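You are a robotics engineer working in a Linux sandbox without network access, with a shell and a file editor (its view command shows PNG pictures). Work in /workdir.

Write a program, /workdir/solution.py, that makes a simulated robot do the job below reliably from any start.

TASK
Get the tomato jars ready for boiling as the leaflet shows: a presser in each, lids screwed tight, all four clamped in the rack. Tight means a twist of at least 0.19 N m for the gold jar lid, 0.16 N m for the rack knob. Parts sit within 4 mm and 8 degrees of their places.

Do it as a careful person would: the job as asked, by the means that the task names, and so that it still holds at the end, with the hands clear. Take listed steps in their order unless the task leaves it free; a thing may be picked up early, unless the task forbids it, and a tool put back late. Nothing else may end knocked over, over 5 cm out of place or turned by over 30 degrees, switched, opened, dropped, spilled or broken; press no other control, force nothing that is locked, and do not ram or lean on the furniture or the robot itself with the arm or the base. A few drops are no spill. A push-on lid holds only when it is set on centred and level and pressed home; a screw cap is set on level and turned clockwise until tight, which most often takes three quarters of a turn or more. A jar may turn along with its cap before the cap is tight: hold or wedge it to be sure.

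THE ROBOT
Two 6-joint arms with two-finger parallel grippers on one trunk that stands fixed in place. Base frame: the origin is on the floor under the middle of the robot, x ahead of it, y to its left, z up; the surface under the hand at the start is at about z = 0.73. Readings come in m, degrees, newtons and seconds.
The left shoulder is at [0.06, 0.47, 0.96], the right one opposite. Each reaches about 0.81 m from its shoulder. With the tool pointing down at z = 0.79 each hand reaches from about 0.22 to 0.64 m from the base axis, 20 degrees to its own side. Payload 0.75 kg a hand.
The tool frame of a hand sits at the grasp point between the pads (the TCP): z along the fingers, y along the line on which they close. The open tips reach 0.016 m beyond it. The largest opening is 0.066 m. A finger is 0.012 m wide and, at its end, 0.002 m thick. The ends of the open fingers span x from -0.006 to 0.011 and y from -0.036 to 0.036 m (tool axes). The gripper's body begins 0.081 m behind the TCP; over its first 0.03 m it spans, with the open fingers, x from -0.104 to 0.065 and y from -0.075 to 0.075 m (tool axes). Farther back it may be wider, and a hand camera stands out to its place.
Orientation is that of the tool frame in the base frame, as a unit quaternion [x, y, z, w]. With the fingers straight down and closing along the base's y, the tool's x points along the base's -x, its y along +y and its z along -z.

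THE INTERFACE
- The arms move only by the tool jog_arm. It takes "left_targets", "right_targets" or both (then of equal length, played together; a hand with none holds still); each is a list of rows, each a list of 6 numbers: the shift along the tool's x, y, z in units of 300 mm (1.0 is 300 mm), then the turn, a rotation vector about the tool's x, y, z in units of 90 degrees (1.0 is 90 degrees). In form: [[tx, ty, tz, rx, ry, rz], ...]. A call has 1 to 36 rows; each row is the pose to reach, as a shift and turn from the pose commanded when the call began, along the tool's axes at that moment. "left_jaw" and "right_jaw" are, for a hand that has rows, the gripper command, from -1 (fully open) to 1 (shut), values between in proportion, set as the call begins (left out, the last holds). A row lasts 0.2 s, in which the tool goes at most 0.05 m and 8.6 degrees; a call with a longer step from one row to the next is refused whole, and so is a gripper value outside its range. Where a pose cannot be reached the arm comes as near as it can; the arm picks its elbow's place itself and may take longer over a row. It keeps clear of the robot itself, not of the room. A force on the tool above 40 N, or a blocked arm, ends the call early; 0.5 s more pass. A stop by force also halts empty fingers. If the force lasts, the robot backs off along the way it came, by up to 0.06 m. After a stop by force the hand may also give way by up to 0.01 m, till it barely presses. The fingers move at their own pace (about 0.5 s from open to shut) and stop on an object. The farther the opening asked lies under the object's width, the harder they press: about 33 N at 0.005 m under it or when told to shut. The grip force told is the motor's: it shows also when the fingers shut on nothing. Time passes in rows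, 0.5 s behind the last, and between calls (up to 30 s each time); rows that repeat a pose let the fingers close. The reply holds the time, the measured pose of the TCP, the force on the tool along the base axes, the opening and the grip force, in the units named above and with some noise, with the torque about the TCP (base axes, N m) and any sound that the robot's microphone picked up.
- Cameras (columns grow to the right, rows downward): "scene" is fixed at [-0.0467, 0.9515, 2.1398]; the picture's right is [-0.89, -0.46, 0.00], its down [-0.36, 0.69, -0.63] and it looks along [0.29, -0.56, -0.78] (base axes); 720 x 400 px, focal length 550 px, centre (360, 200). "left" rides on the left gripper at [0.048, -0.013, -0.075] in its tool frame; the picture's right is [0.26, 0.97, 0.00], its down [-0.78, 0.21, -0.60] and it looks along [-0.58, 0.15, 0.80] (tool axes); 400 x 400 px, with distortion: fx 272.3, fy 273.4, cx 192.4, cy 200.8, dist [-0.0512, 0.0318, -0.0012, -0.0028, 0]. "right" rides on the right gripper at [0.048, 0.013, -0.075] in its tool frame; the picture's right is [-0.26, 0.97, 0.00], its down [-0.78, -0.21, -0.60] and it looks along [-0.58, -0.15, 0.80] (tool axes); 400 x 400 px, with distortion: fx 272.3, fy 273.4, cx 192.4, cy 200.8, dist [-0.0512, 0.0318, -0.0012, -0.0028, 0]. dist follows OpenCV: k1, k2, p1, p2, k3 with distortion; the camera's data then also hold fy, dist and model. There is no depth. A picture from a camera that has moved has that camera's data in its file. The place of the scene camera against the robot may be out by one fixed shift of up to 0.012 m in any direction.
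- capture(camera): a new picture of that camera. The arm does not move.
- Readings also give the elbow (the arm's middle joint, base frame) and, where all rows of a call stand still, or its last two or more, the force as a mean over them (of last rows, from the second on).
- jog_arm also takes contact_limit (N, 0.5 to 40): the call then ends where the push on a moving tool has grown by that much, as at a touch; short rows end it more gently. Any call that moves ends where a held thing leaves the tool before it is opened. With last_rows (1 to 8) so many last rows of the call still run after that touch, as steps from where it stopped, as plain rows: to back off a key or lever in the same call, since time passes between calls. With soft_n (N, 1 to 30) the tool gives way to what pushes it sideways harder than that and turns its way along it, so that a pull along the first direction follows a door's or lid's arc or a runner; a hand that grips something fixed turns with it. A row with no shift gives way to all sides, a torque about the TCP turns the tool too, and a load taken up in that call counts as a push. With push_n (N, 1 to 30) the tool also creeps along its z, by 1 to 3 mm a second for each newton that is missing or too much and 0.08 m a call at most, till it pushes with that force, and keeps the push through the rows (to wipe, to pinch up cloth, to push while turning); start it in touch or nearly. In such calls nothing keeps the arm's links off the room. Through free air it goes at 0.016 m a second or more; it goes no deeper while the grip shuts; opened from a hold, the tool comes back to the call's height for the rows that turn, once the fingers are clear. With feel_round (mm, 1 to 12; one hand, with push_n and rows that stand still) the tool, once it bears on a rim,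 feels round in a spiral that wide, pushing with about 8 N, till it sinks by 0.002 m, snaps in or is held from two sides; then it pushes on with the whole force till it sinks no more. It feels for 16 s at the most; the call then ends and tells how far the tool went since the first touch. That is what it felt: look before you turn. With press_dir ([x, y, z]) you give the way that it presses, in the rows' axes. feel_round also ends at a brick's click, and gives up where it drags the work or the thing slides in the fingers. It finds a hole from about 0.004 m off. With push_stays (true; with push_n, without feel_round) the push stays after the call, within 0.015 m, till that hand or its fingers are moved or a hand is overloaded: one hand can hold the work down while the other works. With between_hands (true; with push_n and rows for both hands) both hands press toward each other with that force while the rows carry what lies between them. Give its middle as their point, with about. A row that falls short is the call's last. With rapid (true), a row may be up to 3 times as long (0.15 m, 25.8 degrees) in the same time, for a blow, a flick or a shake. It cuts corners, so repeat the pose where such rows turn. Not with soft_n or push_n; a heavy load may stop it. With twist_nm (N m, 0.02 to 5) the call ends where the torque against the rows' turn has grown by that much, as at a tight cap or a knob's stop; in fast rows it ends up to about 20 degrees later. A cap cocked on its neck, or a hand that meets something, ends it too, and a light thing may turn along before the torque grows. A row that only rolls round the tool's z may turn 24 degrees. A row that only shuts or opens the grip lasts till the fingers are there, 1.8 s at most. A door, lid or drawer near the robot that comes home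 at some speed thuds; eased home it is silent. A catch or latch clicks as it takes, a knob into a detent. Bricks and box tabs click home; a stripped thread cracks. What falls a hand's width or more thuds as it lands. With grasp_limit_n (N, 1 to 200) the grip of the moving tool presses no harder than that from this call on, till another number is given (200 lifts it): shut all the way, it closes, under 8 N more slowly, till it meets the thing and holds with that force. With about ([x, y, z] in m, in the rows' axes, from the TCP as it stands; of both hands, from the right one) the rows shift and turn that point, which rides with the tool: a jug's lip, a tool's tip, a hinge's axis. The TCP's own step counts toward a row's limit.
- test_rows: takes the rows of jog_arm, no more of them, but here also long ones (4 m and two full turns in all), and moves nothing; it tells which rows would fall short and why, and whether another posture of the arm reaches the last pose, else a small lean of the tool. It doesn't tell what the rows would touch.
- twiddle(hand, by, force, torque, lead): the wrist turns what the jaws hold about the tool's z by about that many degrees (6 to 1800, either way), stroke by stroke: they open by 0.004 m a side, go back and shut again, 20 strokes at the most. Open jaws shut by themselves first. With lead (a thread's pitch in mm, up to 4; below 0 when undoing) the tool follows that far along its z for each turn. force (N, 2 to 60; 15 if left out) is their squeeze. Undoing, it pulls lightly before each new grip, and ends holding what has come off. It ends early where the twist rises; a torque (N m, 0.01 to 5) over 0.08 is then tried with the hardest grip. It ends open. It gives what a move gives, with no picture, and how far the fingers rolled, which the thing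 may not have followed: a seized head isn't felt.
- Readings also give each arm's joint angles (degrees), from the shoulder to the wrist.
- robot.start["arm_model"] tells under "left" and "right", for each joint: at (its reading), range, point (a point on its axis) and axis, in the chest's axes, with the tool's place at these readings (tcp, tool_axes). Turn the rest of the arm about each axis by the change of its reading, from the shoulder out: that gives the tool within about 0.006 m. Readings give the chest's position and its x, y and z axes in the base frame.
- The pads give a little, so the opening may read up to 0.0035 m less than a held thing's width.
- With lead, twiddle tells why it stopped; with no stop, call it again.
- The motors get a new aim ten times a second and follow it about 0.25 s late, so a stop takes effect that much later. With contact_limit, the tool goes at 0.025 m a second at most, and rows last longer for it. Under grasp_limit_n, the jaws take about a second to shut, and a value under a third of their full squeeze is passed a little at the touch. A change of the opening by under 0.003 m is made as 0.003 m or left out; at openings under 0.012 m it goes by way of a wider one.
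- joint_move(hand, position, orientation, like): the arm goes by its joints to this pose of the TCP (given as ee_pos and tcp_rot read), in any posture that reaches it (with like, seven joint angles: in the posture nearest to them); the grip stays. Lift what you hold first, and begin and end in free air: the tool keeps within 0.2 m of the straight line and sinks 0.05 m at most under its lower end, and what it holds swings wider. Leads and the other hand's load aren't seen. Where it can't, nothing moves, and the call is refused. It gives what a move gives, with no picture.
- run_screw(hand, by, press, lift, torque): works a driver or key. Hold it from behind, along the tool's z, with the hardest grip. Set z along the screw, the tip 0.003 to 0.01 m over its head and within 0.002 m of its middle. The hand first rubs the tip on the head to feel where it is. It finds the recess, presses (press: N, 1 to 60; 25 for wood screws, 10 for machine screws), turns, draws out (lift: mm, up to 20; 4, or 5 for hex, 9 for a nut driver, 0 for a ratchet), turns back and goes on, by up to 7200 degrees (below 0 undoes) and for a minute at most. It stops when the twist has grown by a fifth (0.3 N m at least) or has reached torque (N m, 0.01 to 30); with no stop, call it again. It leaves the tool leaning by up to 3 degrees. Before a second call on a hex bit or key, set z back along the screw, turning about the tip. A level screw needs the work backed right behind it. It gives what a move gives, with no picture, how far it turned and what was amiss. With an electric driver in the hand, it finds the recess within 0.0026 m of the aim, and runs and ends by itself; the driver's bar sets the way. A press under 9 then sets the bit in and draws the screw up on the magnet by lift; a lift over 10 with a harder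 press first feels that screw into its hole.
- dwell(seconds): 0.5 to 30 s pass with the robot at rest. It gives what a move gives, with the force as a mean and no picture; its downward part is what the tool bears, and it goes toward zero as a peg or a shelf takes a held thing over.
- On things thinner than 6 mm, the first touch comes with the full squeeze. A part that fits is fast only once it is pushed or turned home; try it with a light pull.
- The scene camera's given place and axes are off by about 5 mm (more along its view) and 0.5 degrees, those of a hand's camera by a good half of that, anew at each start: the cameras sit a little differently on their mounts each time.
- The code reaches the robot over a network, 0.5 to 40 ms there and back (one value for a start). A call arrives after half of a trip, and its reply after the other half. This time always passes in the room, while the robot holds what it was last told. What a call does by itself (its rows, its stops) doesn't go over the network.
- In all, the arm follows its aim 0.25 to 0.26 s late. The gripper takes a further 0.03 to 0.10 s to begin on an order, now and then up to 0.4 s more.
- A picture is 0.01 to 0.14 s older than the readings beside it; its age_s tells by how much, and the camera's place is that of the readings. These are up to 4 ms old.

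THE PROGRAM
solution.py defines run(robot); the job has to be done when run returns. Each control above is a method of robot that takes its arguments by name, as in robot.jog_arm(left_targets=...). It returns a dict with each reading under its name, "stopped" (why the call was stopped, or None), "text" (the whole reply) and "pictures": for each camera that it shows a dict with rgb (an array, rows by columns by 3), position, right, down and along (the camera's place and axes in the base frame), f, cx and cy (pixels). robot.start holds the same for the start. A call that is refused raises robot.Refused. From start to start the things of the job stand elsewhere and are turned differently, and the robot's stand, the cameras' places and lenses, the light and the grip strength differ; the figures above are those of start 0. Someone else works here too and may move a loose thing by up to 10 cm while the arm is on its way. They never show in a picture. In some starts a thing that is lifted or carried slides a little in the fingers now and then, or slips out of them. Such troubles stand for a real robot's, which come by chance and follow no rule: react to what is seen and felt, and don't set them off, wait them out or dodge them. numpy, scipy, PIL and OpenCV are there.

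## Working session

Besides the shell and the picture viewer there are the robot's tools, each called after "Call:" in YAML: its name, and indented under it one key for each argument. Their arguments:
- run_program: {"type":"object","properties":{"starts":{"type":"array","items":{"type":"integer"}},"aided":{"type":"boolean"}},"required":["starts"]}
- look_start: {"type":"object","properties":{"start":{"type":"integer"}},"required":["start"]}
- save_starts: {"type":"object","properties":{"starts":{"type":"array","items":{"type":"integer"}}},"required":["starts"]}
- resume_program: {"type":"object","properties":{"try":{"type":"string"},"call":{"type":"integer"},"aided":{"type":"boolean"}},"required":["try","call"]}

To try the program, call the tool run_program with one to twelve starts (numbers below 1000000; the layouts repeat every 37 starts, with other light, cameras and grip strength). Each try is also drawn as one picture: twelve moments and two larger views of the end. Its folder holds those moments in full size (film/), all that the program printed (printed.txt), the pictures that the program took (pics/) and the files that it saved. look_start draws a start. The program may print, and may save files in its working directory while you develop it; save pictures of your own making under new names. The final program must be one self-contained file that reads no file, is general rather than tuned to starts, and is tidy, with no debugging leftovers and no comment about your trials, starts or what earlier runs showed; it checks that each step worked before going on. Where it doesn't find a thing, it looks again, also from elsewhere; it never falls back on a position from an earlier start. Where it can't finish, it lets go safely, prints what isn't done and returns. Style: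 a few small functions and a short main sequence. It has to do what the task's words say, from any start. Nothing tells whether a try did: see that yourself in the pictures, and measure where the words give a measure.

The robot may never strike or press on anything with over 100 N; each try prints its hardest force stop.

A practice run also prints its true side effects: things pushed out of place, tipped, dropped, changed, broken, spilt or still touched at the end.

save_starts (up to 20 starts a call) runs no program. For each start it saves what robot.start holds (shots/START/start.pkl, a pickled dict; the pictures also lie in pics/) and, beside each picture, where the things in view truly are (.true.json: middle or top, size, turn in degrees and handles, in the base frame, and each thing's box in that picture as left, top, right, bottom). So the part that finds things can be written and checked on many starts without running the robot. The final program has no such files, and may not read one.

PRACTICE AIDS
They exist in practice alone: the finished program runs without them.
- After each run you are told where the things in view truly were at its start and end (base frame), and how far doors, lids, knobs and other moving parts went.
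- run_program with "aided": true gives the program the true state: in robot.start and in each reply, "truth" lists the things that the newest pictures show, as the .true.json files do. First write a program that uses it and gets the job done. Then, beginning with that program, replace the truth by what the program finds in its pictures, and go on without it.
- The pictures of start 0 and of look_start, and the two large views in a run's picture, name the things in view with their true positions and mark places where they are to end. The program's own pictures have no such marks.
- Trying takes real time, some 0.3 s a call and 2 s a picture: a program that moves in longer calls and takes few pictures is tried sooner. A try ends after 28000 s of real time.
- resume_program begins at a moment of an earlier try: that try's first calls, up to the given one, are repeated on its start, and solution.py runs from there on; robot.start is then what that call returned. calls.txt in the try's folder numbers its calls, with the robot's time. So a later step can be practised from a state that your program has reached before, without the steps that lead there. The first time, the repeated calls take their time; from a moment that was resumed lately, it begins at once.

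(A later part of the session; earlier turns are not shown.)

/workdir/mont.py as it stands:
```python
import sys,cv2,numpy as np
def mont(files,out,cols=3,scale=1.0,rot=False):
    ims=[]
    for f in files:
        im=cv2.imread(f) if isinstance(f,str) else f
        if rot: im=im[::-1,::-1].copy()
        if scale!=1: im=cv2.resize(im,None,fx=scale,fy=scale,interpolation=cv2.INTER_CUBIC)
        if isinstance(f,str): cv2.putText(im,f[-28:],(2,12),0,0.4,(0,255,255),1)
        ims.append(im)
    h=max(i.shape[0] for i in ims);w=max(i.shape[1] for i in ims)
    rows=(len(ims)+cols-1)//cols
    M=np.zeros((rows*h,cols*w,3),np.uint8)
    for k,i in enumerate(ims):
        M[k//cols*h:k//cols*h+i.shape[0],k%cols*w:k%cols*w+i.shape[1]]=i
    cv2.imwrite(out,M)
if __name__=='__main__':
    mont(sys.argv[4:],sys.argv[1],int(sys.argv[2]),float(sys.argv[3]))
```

View /workdir/v/a.png

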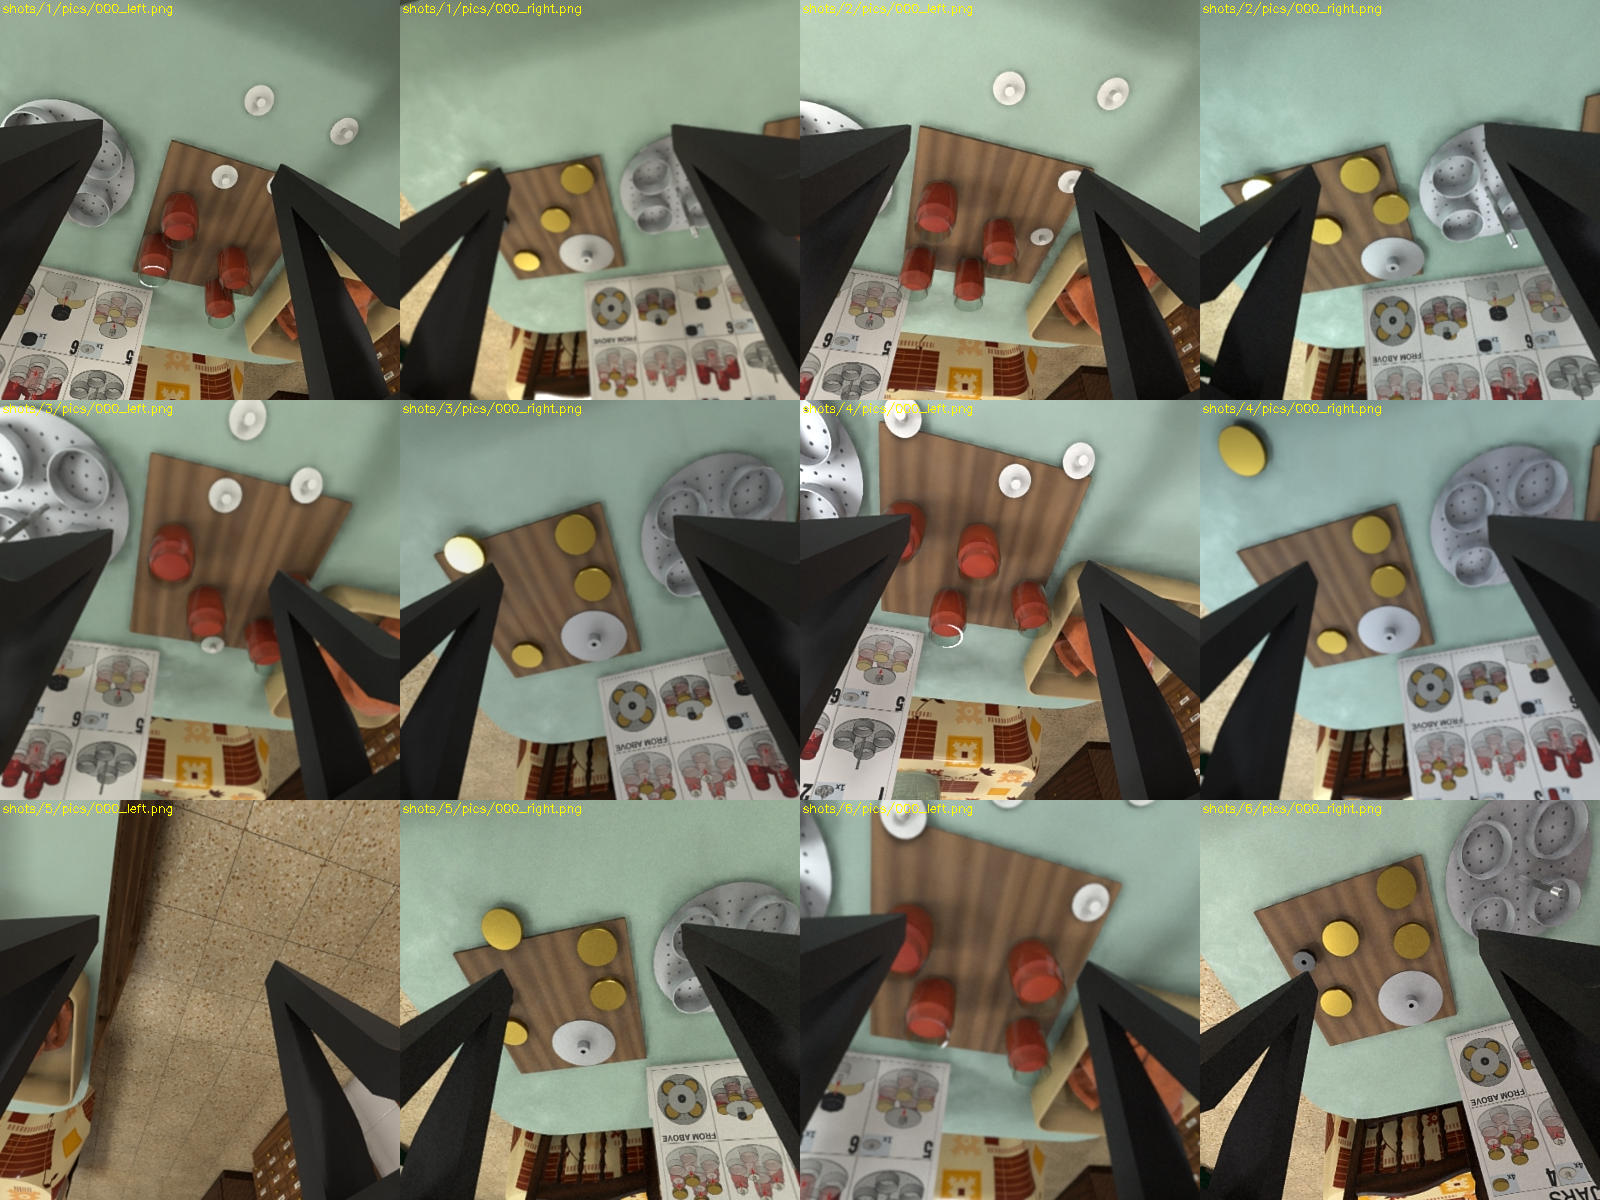

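```bash
cd /workdir; cat > lib0.py <<'E'
import numpy as np, pickle
from scipy.spatial.transform import Rotation as Rot
DOWN=np.diag([-1.,1,-1])
def Rz(d): return Rot.from_euler('z',d,degrees=True).as_matrix()
def Ry(d): return Rot.from_euler('y',d,degrees=True).as_matrix()
def Rx(d): return Rot.from_euler('x',d,degrees=True).as_matrix()
LOG=[]
class Arm:
    def __init__(s,robot,name):
        s.r=robot;s.n=name;s.last=robot.start
        s.cp=s.p.copy(); s.cR=DOWN.copy()
    @property
    def p(s): return np.array(s.last[s.n+'_ee_pos'])
    @property
    def R(s): return Rot.from_quat(s.last[s.n+'_tcp_rot']).as_matrix()
    def go(s,p=None,R=None,jaw=None,step=0.04,hold=2,**kw):
        p=s.cp if p is None else np.array(p,float); R=s.cR if R is None else R
        d=s.cR.T@(p-s.cp); rv=Rot.from_matrix(s.cR.T@R).as_rotvec(degrees=True)
        n=max(1,int(np.ceil(max(np.linalg.norm(d)/step,np.linalg.norm(rv)/8))))
        rows=[list(map(float,np.r_[d*k/n/0.3,rv*k/n/90])) for k in list(range(1,n+1))+[n]*hold]
        a={s.n+'_targets':rows}
        if jaw is not None: a[s.n+'_jaw']=jaw
        s.last=s.r.jog_arm(**a,**kw); s.cp=p; s.cR=R
        LOG.append(s.last)
        return s.last
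    def cap(s):
        r=s.r.capture(camera=s.n); LOG.append(r); return r
def save(): pickle.dump(LOG,open('log.pkl','wb'))
E
cat > t1.py <<'E'
def run(robot):
    L=Arm(robot,'left');R=Arm(robot,'right')
    r=R.go(); print(r['text']); print(r.keys(), r['pictures'].keys())
    L.go([0.35,0.35,1.0])
    for p,t in [([0.5,-0.1,1.0],-25),([0.56,-0.17,0.93],-30),([0.56,-0.05,0.93],-30),([0.56,-0.17,1.0],-30),([0.56,-0.05,1.0],-30)]:
        r=R.go(p,Ry(t)@DOWN); print(p,r['text']); r=R.cap(); print(r['text'])
    for p in [[0.40,-0.04,0.95],[0.44,-0.04,0.90],[0.55,-0.25,0.85],[0.45,-0.21,0.80],[0.38,-0.304,0.80]]:
        r=R.go(p,DOWN); print(p,r['right_ee_pos'],r['right_tcp_rot'],r['right_ft_force']); r=R.cap()
    for p in [[0.45,0.145,0.9],[0.47,0.145,0.86],[0.39,0.113,0.86],[0.39,0.113,0.79]]:
        r=L.go(p,DOWN); print(p,r['left_ee_pos'],r['left_tcp_rot'],r['left_ft_force']); r=L.cap()
    save()
E
cat lib0.py t1.py > solution.py
```

```text
(no output)
```

Call:
run_program:
  starts: [0]
  aided: true

```text
start 0: the program ran to its end; ended at 27 s after 30 calls; force stops 0; side effects: none; picture: runs/003_start0/film.png
truly, at the start (base frame, m): boiling rack middle [0.456, -0.041, 0.794], turned -93.0 degrees; small tomato jar middle [0.481, 0.145, 0.779], turned -45.0 degrees; jar presser middle [0.402, 0.113, 0.746], turned -90.0 degrees; small tomato jar middle [0.591, 0.274, 0.779], turned 78.0 degrees; jar presser middle [0.309, 0.285, 0.738], turned 3.0 degrees; small tomato jar middle [0.634, 0.146, 0.779], turned 171.0 degrees; jar presser middle [0.386, 0.323, 0.746], turned -42.0 degrees; small tomato jar middle [0.488, 0.314, 0.779], turned -77.0 degrees; jar presser middle [0.275, 0.18, 0.738], turned -7.0 degrees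; clamp plate middle [0.595, -0.251, 0.748], turned -92.0 degrees; gold jar lid middle [0.403, -0.304, 0.744], turned 41.0 degrees; gold jar lid middle [0.252, -0.263, 0.736], turned 178.0 degrees; gold jar lid middle [0.56, -0.375, 0.744], turned 90.0 degrees; gold jar lid middle [0.489, -0.306, 0.744], turned -92.0 degrees; rack knob middle [0.468, -0.21, 0.748], turned -93.0 degrees; tomato jar board middle [0.515, 0.215, 0.734], turned -90.0 degrees
truly, at the end (base frame, m): boiling rack middle [0.456, -0.041, 0.794], turned -93.0 degrees; small tomato jar middle [0.481, 0.145, 0.779], turned -45.0 degrees; jar presser middle [0.402, 0.113, 0.746], turned -90.0 degrees; small tomato jar middle [0.591, 0.274, 0.779], turned 78.0 degrees; jar presser middle [0.309, 0.285, 0.738], turned 3.0 degrees; small tomato jar middle [0.634, 0.146, 0.779], turned 171.0 degrees; jar presser middle [0.386, 0.323, 0.746], turned -42.0 degrees; small tomato jar middle [0.488, 0.314, 0.779], turned -77.0 degrees; jar presser middle [0.275, 0.18, 0.738], turned -7.0 degrees; clamp plate middle [0.595, -0.251, 0.748], turned -92.0 degrees; gold jar lid middle [0.403, -0.304, 0.744], turned 41.0 degrees; gold jar lid middle [0.252, -0.263, 0.736], turned 178.0 degrees; gold jar lid middle [0.56, -0.375, 0.744], turned 90.0 degrees; gold jar lid middle [0.489, -0.306, 0.744], turned -92.0 degrees; rack knob middle [0.468, -0.21, 0.748], turned -93.0 degrees; jar lid board middle [0.514, -0.302, 0.734], turned -92.0 degrees

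left_ft_force: [6.1, -5.1, 0.9]
left_mean force: [7.27, -4.65, 0.74]
left_torque: [0.01, -0.09, 0.05]
left_finger_gap: 0.066
left_grip_force: 0.0
left_joint angles: [22.9, -6.1, 0.0, 108.1, 0.0, 79.0, 22.6]
left_elbow: [0.0849, 0.459, 1.2652]
right_ee_pos: [0.5605, -0.1668, 0.9867]
right_tcp_rot: [-0.003, 0.97, -0.009, 0.244]
right_ft_force: [15.0, 11.5, 1.7]
right_mean force: [14.62, 11.5, 2.3]
right_torque: [-0.1, 0.09, -0.16]
right_finger_gap: 0.066
right_grip_force: 0.1
right_joint angles: [37.0, 32.0, 0.0, 61.7, -19.2, 64.9, 41.6]
right_elbow: [0.2271, -0.344, 1.183]
right joints allow a turn about the tool's z of: [130.0, -210.0]
chest position: [-0.0, 0.0, 0.9602]
chest axes: [[1.0, 0.0, 0.0], [0.0, 1.0, 0.0], [0.0, 0.0, 1.0]]
taken
[0.56, -0.05, 1.0] time: 11.5
left_ee_pos: [0.3523, 0.3464, 1.0019]
left_tcp_rot: [0.003, 1.0, 0.004, -0.008]
left_ft_force: [7.2, -4.7, 0.6]
left_torque: [0.01, -0.09, 0.09]
left_finger_gap: 0.066
left_grip_force: 0.0
left_joint angles: [22.9, -6.1, 0.0, 108.1, 0.0, 79.0, 22.6]
left_elbow: [0.0849, 0.459, 1.2652]
right_ee_pos: [0.559, -0.0726, 0.9938]
right_tcp_rot: [-0.002, 0.969, -0.007, 0.248]
right_ft_force: [-9.1, -9.5, -1.6]
right_torque: [0.2, -0.05, -0.05]
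right_finger_gap: 0.066
right_grip_force: 0.0
right_joint angles: [44.8, 55.7, 0.0, 17.1, -20.3, 86.8, 41.9]
right_elbow: [0.2599, -0.2719, 1.0801]
right hand out of reach, approached as far as the arm can: row 3 (row 3: the arm is stretched; short by 0.024 m and 0.0 degrees)
right joints allow a turn about the tool's z of: [130.0, -210.0]
chest position: [-0.0, 0.0, 0.9602]
chest axes: [[1.0, 0.0, 0.0], [0.0, 1.0, 0.0], [0.0, 0.0, 1.0]]
taken
[0.4, -0.04, 0.95] [0.4024, -0.0635, 0.9393] [-0.005, 1.0, -0.014, -0.012] [14.1, 15.6, 0.6]
[0.44, -0.04, 0.9] [0.4364, -0.0649, 0.8974] [-0.001, 1.0, -0.011, -0.011] [-14.3, -14.9, -1.0]
[0.55, -0.25, 0.85] [0.5475, -0.274, 0.8496] [0.001, 1.0, -0.004, -0.012] [-2.2, -1.1, 1.2]
[0.45, -0.21, 0.8] [0.4467, -0.2361, 0.7934] [-0.004, 1.0, -0.009, -0.016] [12.3, 5.6, -4.8]
[0.38, -0.304, 0.8] [0.3781, -0.3277, 0.8001] [-0.001, 1.0, -0.005, -0.012] [7.2, 5.8, -4.3]
[0.45, 0.145, 0.9] [0.4486, 0.1478, 0.9002] [0.002, 1.0, 0.006, -0.009] [-10.5, 9.3, -0.8]
[0.47, 0.145, 0.86] [0.4656, 0.1445, 0.8609] [0.002, 1.0, 0.007, -0.009] [-9.6, 6.7, 1.0]
[0.39, 0.113, 0.86] [0.3899, 0.1158, 0.8522] [0.003, 1.0, 0.012, -0.012] [10.4, -11.5, -3.2]
[0.39, 0.113, 0.79] [0.3908, 0.1142, 0.7953] [0.002, 1.0, 0.003, -0.003] [1.0, -0.7, 3.5]
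```

```bash
cd /workdir; ls runs/003_start0 runs/003_start0/pics; head -60 runs/003_start0/printed.txt; cat runs/003_start0/calls.txt | cut -c1-200 | head -20
```

```text
runs/003_start0:
calls.txt
film
film.png
log.pkl
pics
printed.txt
solution.py

runs/003_start0/pics:
000_left.json
000_left.png
000_right.json
000_right.png
000_scene.json
000_scene.png
005_right.json
005_right.png
007_right.json
007_right.png
009_right.json
009_right.png
011_right.json
011_right.png
014_right.json
014_right.png
016_right.json
016_right.png
018_right.json
018_right.png
021_right.json
021_right.png
023_right.json
023_right.png
025_right.json
025_right.png
028_left.json
028_left.png
030_left.json
030_left.png
032_left.json
032_left.png
034_left.json
034_left.png
time: 1.2
left_ee_pos: [0.3906, 0.1467, 0.9637]
left_tcp_rot: [0.002, 1.0, 0.008, -0.008]
left_ft_force: [3.4, -4.3, 1.6]
left_mean force: [3.07, -3.22, 1.06]
left_torque: [0.05, 0.1, 0.0]
left_finger_gap: 0.066
left_grip_force: 0.1
left_joint angles: [44.3, 22.7, 0.0, 76.9, 0.0, 81.7, 44.1]
left_elbow: [0.182, 0.351, 1.2139]
right_ee_pos: [0.3275, -0.1303, 0.9848]
right_tcp_rot: [-0.003, 1.0, -0.01, -0.009]
right_ft_force: [0.0, -1.0, -0.8]
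right_mean force: [-1.46, -2.17, -0.84]
right_torque: [-0.09, 0.15, 0.0]
right_finger_gap: 0.066
right_grip_force: 0.0
right_joint angles: [51.8, 16.3, 0.0, 82.7, 0.1, 82.5, 51.4]
right_elbow: [0.1471, -0.359, 1.231]
right joints allow a turn about the tool's z of: [120.0, -220.0]
chest position: [-0.0, 0.0, 0.9602]
chest axes: [[1.0, 0.0, 0.0], [0.0, 1.0, 0.0], [0.0, 0.0, 1.0]]
dict_keys(['stopped', 'text', 'time', 'left_ee_pos', 'left_tcp_rot', 'left_ft_force', 'left_mean force', 'left_torque', 'left_finger_gap', 'left_grip_force', 'left_joint angles', 'left_elbow', 'right_ee_pos', 'right_tcp_rot', 'right_ft_force', 'right_mean force', 'right_torque', 'right_finger_gap', 'right_grip_force', 'right_joint angles', 'right_elbow', "right joints allow a turn about the tool's z of", 'chest position', 'chest axes', 'truth', 'pictures']) dict_keys([])
[0.5, -0.1, 1.0] time: 5.2
left_ee_pos: [0.3523, 0.3464, 1.0019]
left_tcp_rot: [0.003, 1.0, 0.004, -0.008]
left_ft_force: [6.8, -4.6, 0.7]
left_mean force: [6.79, -4.24, 0.88]
left_torque: [0.06, -0.11, 0.07]
left_finger_gap: 0.066
left_grip_force: 0.0
left_joint angles: [22.9, -6.0, 0.0, 108.1, 0.0, 79.0, 22.6]
left_elbow: [0.0849, 0.459, 1.2652]
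right_ee_pos: [0.4959, -0.0976, 0.9966]
right_tcp_rot: [-0.004, 0.979, -0.007, 0.205]
right_ft_force: [-13.5, -13.5, -4.9]
right_mean force: [-11.97, -11.88, -4.39]
right_torque: [0.21, -0.05, -0.07]
right_finger_gap: 0.066
right_grip_force: 0.0
right_joint angles: [46.5, 33.9, 0.0, 55.4, -18.1, 75.2, 48.3]
right_elbow: [0.209, -0.3131, 1.176]
right joints allow a turn about the tool's z of: [120.0, -220.0]
chest position: [-0.0, 0.0, 0.9602]
chest axes: [[1.0, 0.0, 0.0], [0.0, 1.0, 0.0], [0.0, 0.0, 1.0]]
taken
[0.56, -0.17, 0.93] time: 6.8
left_ee_pos: [0.3523, 0.3464, 1.0019]
left_tcp_rot: [0.003, 1.0, 0.004, -0.008]
left_ft_force: [7.5, -4.5, 1.0]
left_mean force: [6.62, -3.92, 0.43]
left_torque: [0.03, -0.11, 0.1]
left_finger_gap: 0.066
left_grip_force: 0.0
left_joint angles: [22.9, -6.1, 0.0, 108.1, 0.0, 79.0, 22.6]
left_elbow: [0.0849, 0.459, 1.2652]
right_ee_pos: [0.5588, -0.168, 0.9203]
right_tcp_rot: [-0.003, 0.97, -0.007, 0.242]
right_ft_force: [9.8, 7.3, -0.3]
right_mean force: [10.91, 8.89, -0.45]
1 1.2 s jog_arm
2 3.3 s jog_arm
3 5.2 s jog_arm
4 5.3 s capture
5 6.8 s jog_arm
6 6.8 s capture
7 8.4 s jog_arm
8 8.4 s capture
9 10.2 s jog_arm
10 10.2 s capture
11 11.5 s jog_arm
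12 11.6 s capture
13 13.6 s jog_arm
14 13.6 s capture
15 14.9 s jog_arm
16 15.0 s capture
17 17.3 s jog_arm
18 17.3 s capture
19 18.9 s jog_arm
20 18.9 s capture
```

```bash
cd /workdir; python3 -c "
from mont import mont
import glob
f=sorted(glob.glob('runs/003_start0/pics/0*.png'))[3:]
mont(f[:4],'v/a.png',2,2.2,rot=True)
mont(f[4:],'v/b.png',4,1.1,rot=True)
"
```

```text
(no output)
```

View /workdir/v/a.png

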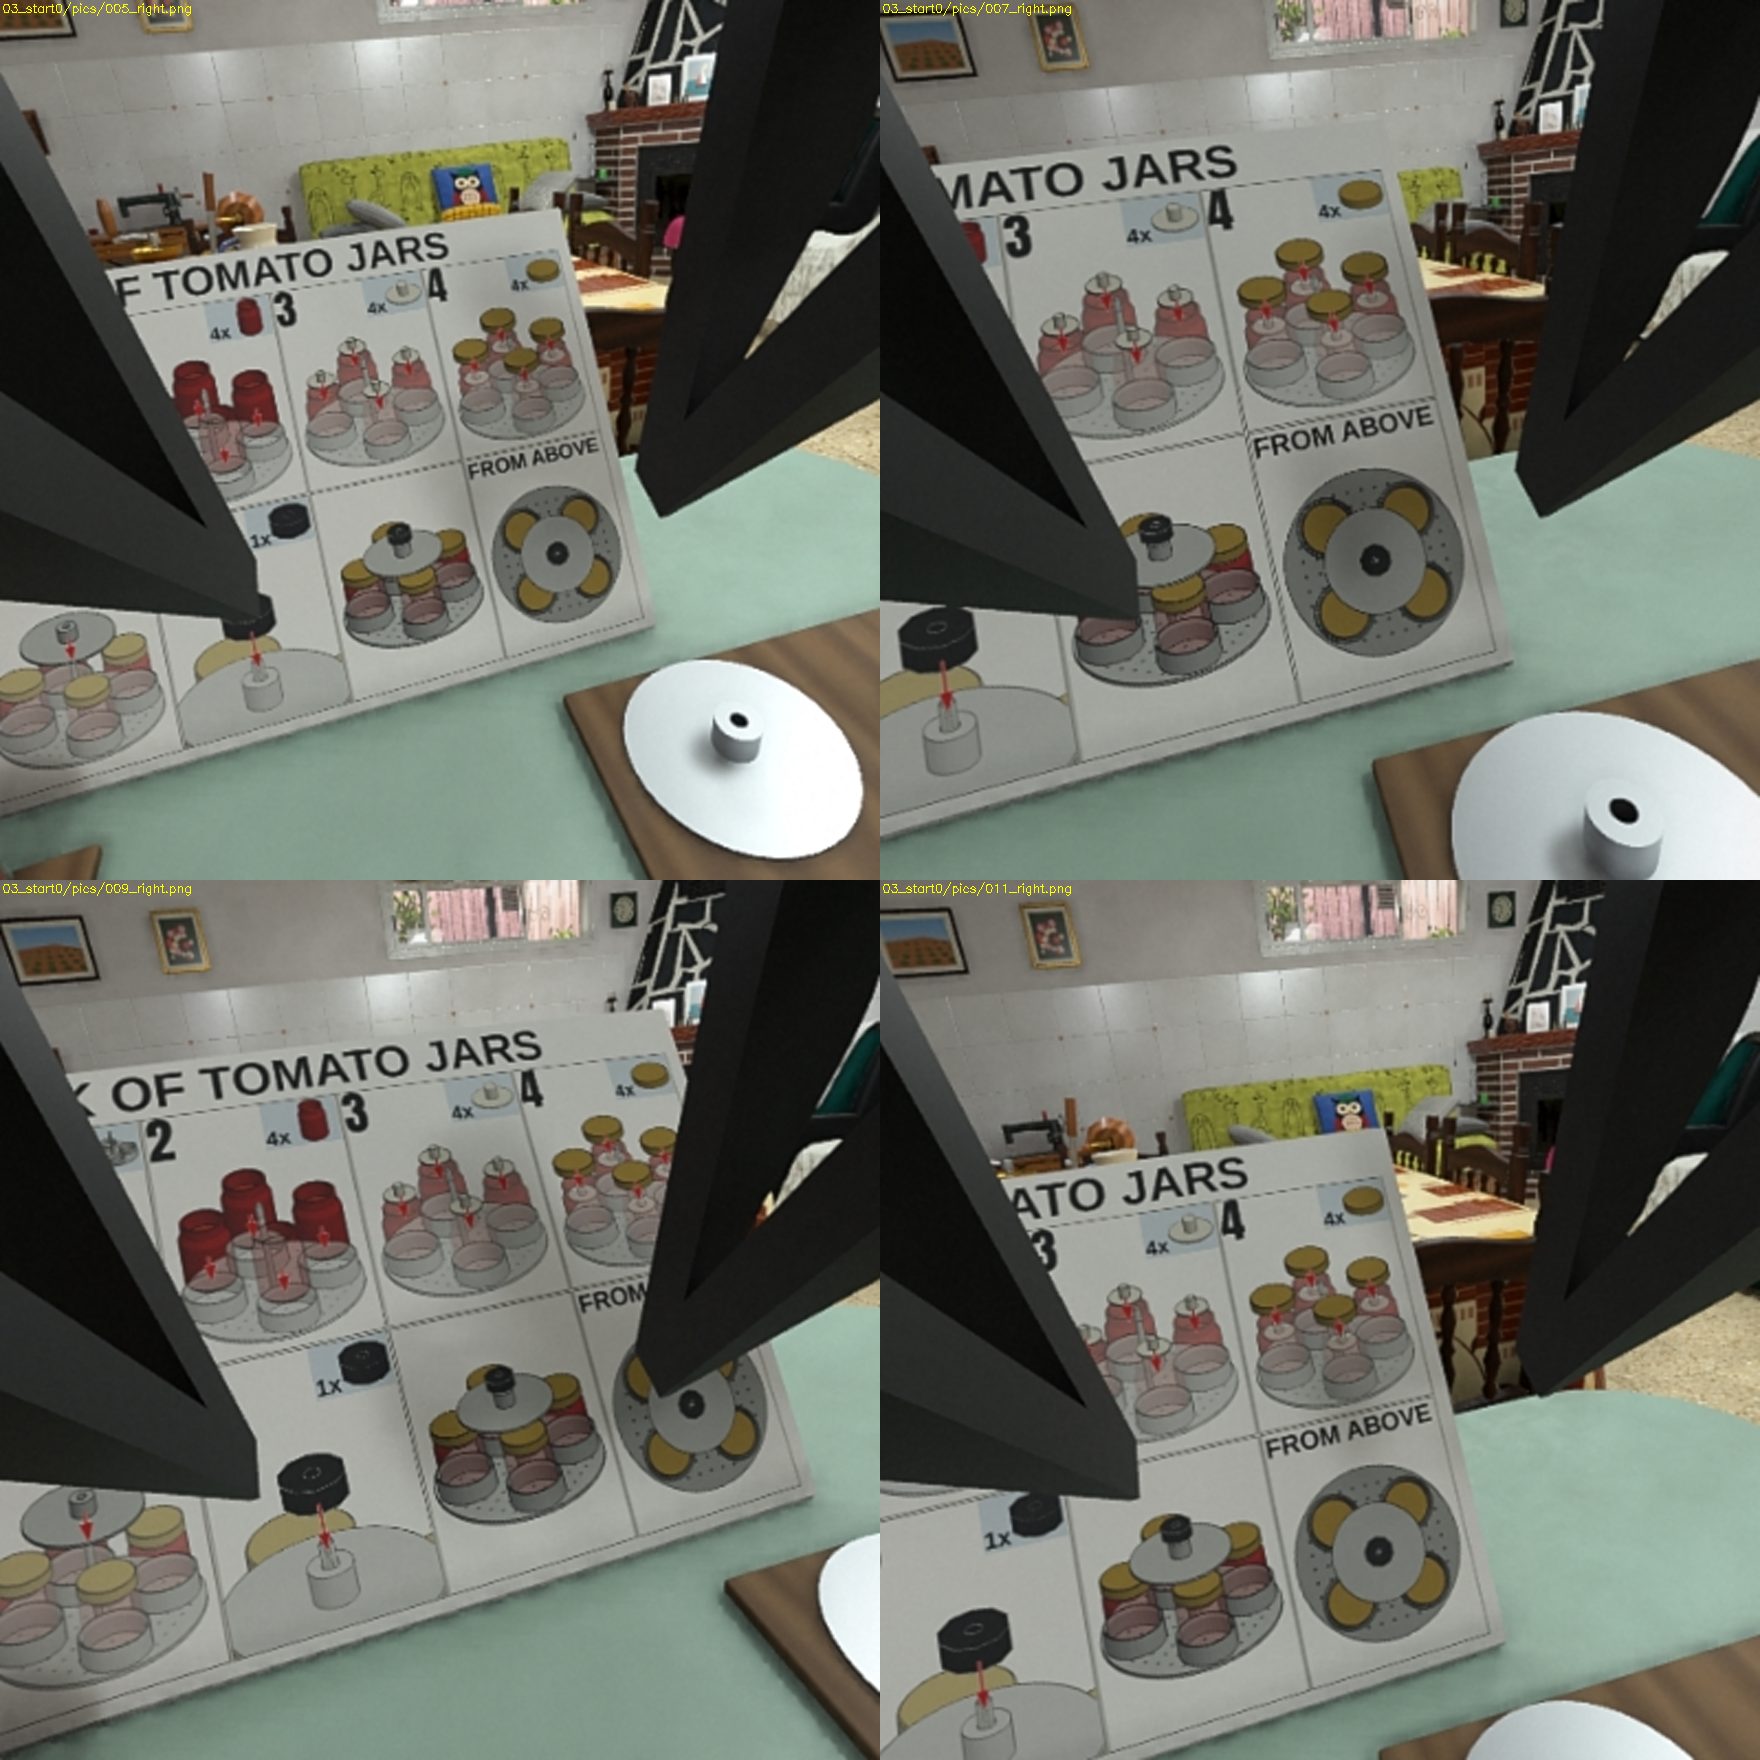

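View /workdir/v/b.png

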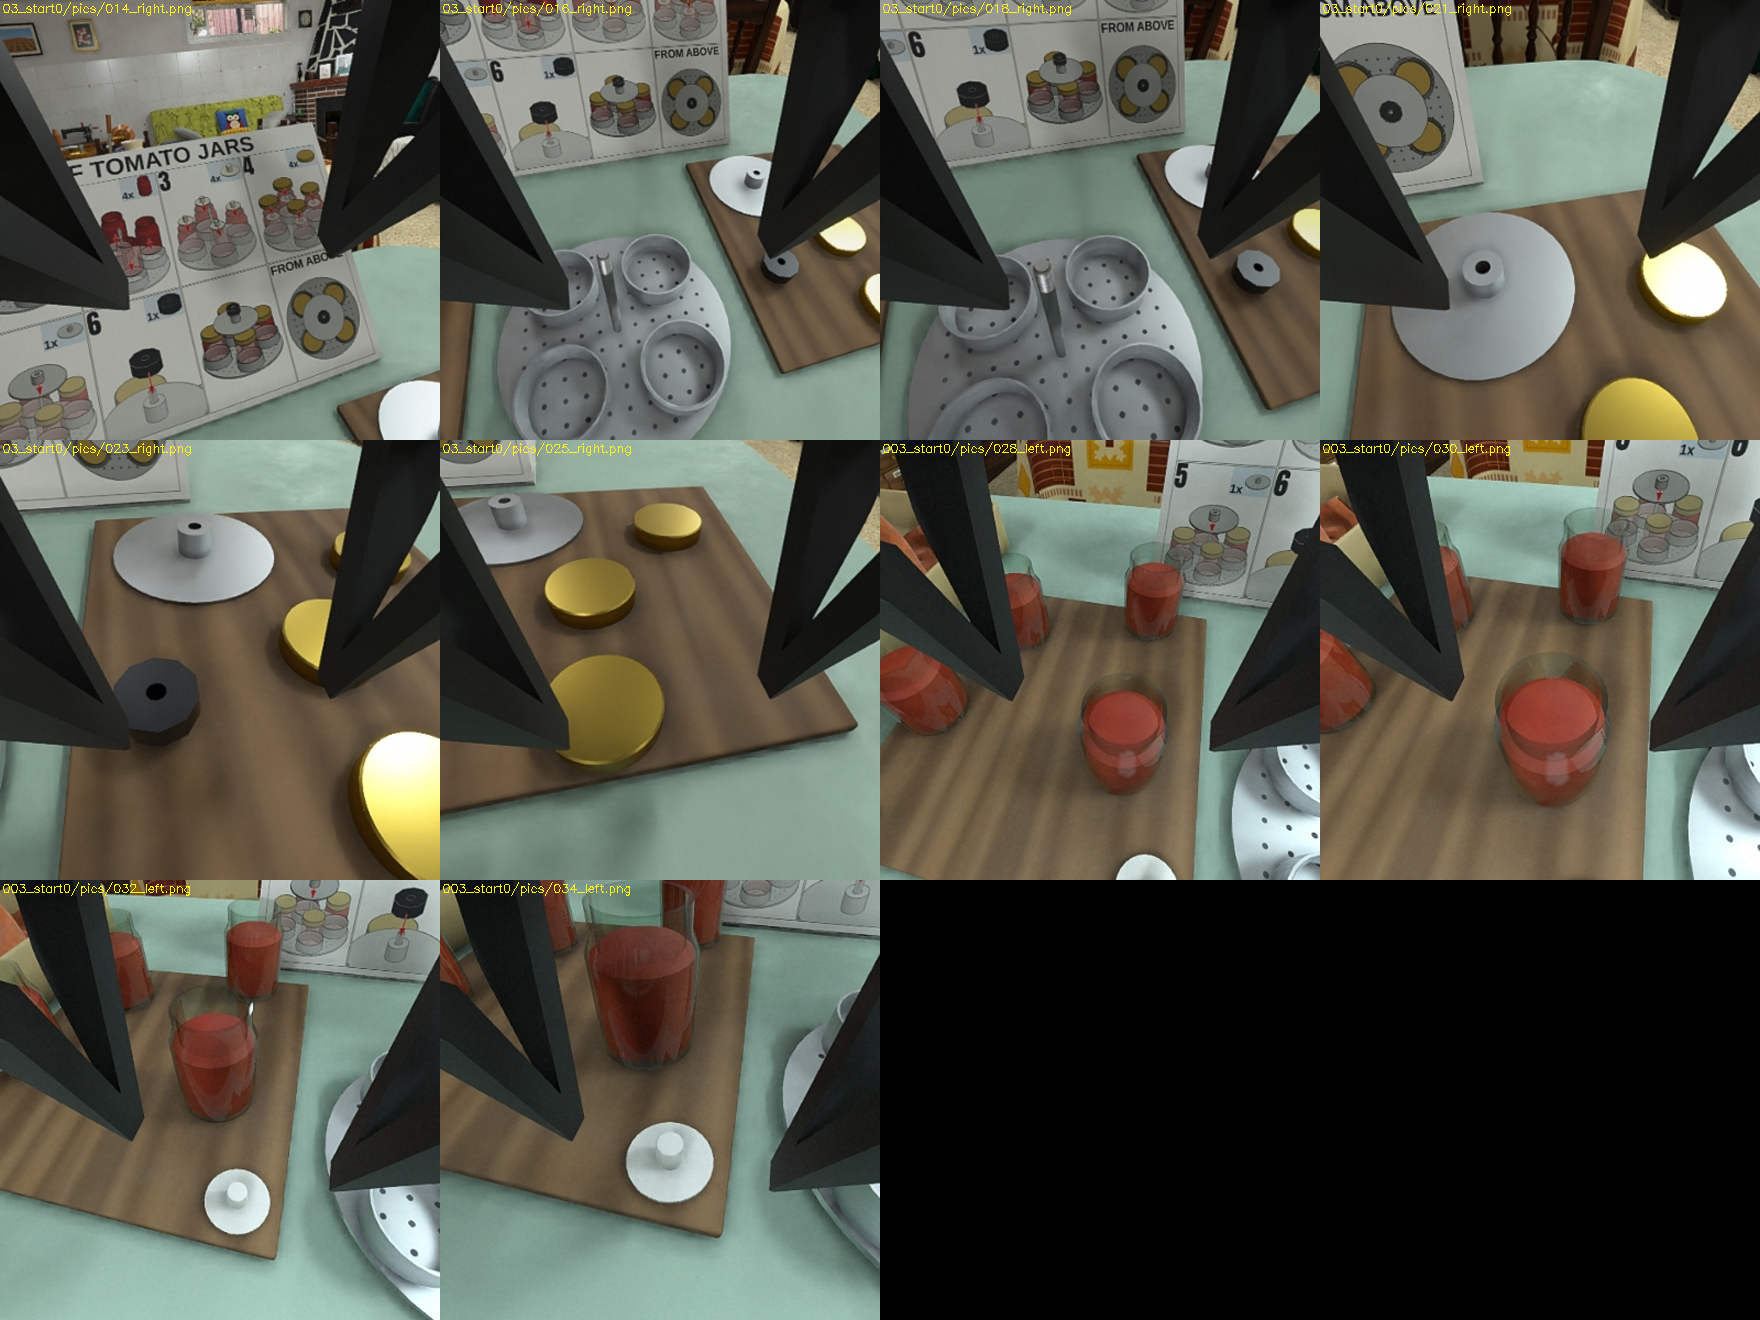

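```bash
cd /workdir; cat > t2.py <<'E'
def run(robot):
    L=Arm(robot,'left');R=Arm(robot,'right')
    T={t['name']:t for t in robot.start['truth']}
    c=np.array(T['boiling rack']['centre']); c[2]=0.735
    rng=np.random.default_rng(1)
    def view(A,sgn):
        views=[(0,0,0.95,0.0,0),(0,0,0.90,0,0),(-0.05,0,0.95,0,0),(-0.1,0,1.0,0,0),(0,0,0.95,0,30),(0,0,0.95,0,-30),(0,0,0.95,0,60),(0,0,0.95,0,-60),(0,0,0.95,0,90),(0,0,0.95,0,-90),
           (0,0,0.95,15,0),(0,0,0.95,30,0),(-0.08,0,0.92,-15,0),(0,0.06,0.92,0,0),(0,-0.06,0.92,0,0),(0,0,0.95,0,0),(0,0,0.90,0,0)]
        for dx,dy,z,t,yaw in views:
            Rm=Rz(yaw)@Ry(t)@DOWN
            back=(z-0.735)*np.tan(np.radians(25-t))*0.7
            p=c+Rz(yaw)@np.array([dx*0.5-back,dy,0]);p[2]=z
            r=A.go(p,Rm,hold=3)
            print(A.n,np.round(p,4),np.round((A.p-p)*1000,1),np.round(Rot.from_matrix(A.R@Rm.T).as_rotvec(degrees=True),2),r[A.n+'_ft_force'],'reach' in r['text'])
            A.cap()
    L.go([0.3,0.4,1.0]); view(R,-1); R.go([0.3,-0.4,1.0],DOWN); view(L,1)
    save()
E
cat lib0.py t2.py > solution.py
```

```text
(no output)
```

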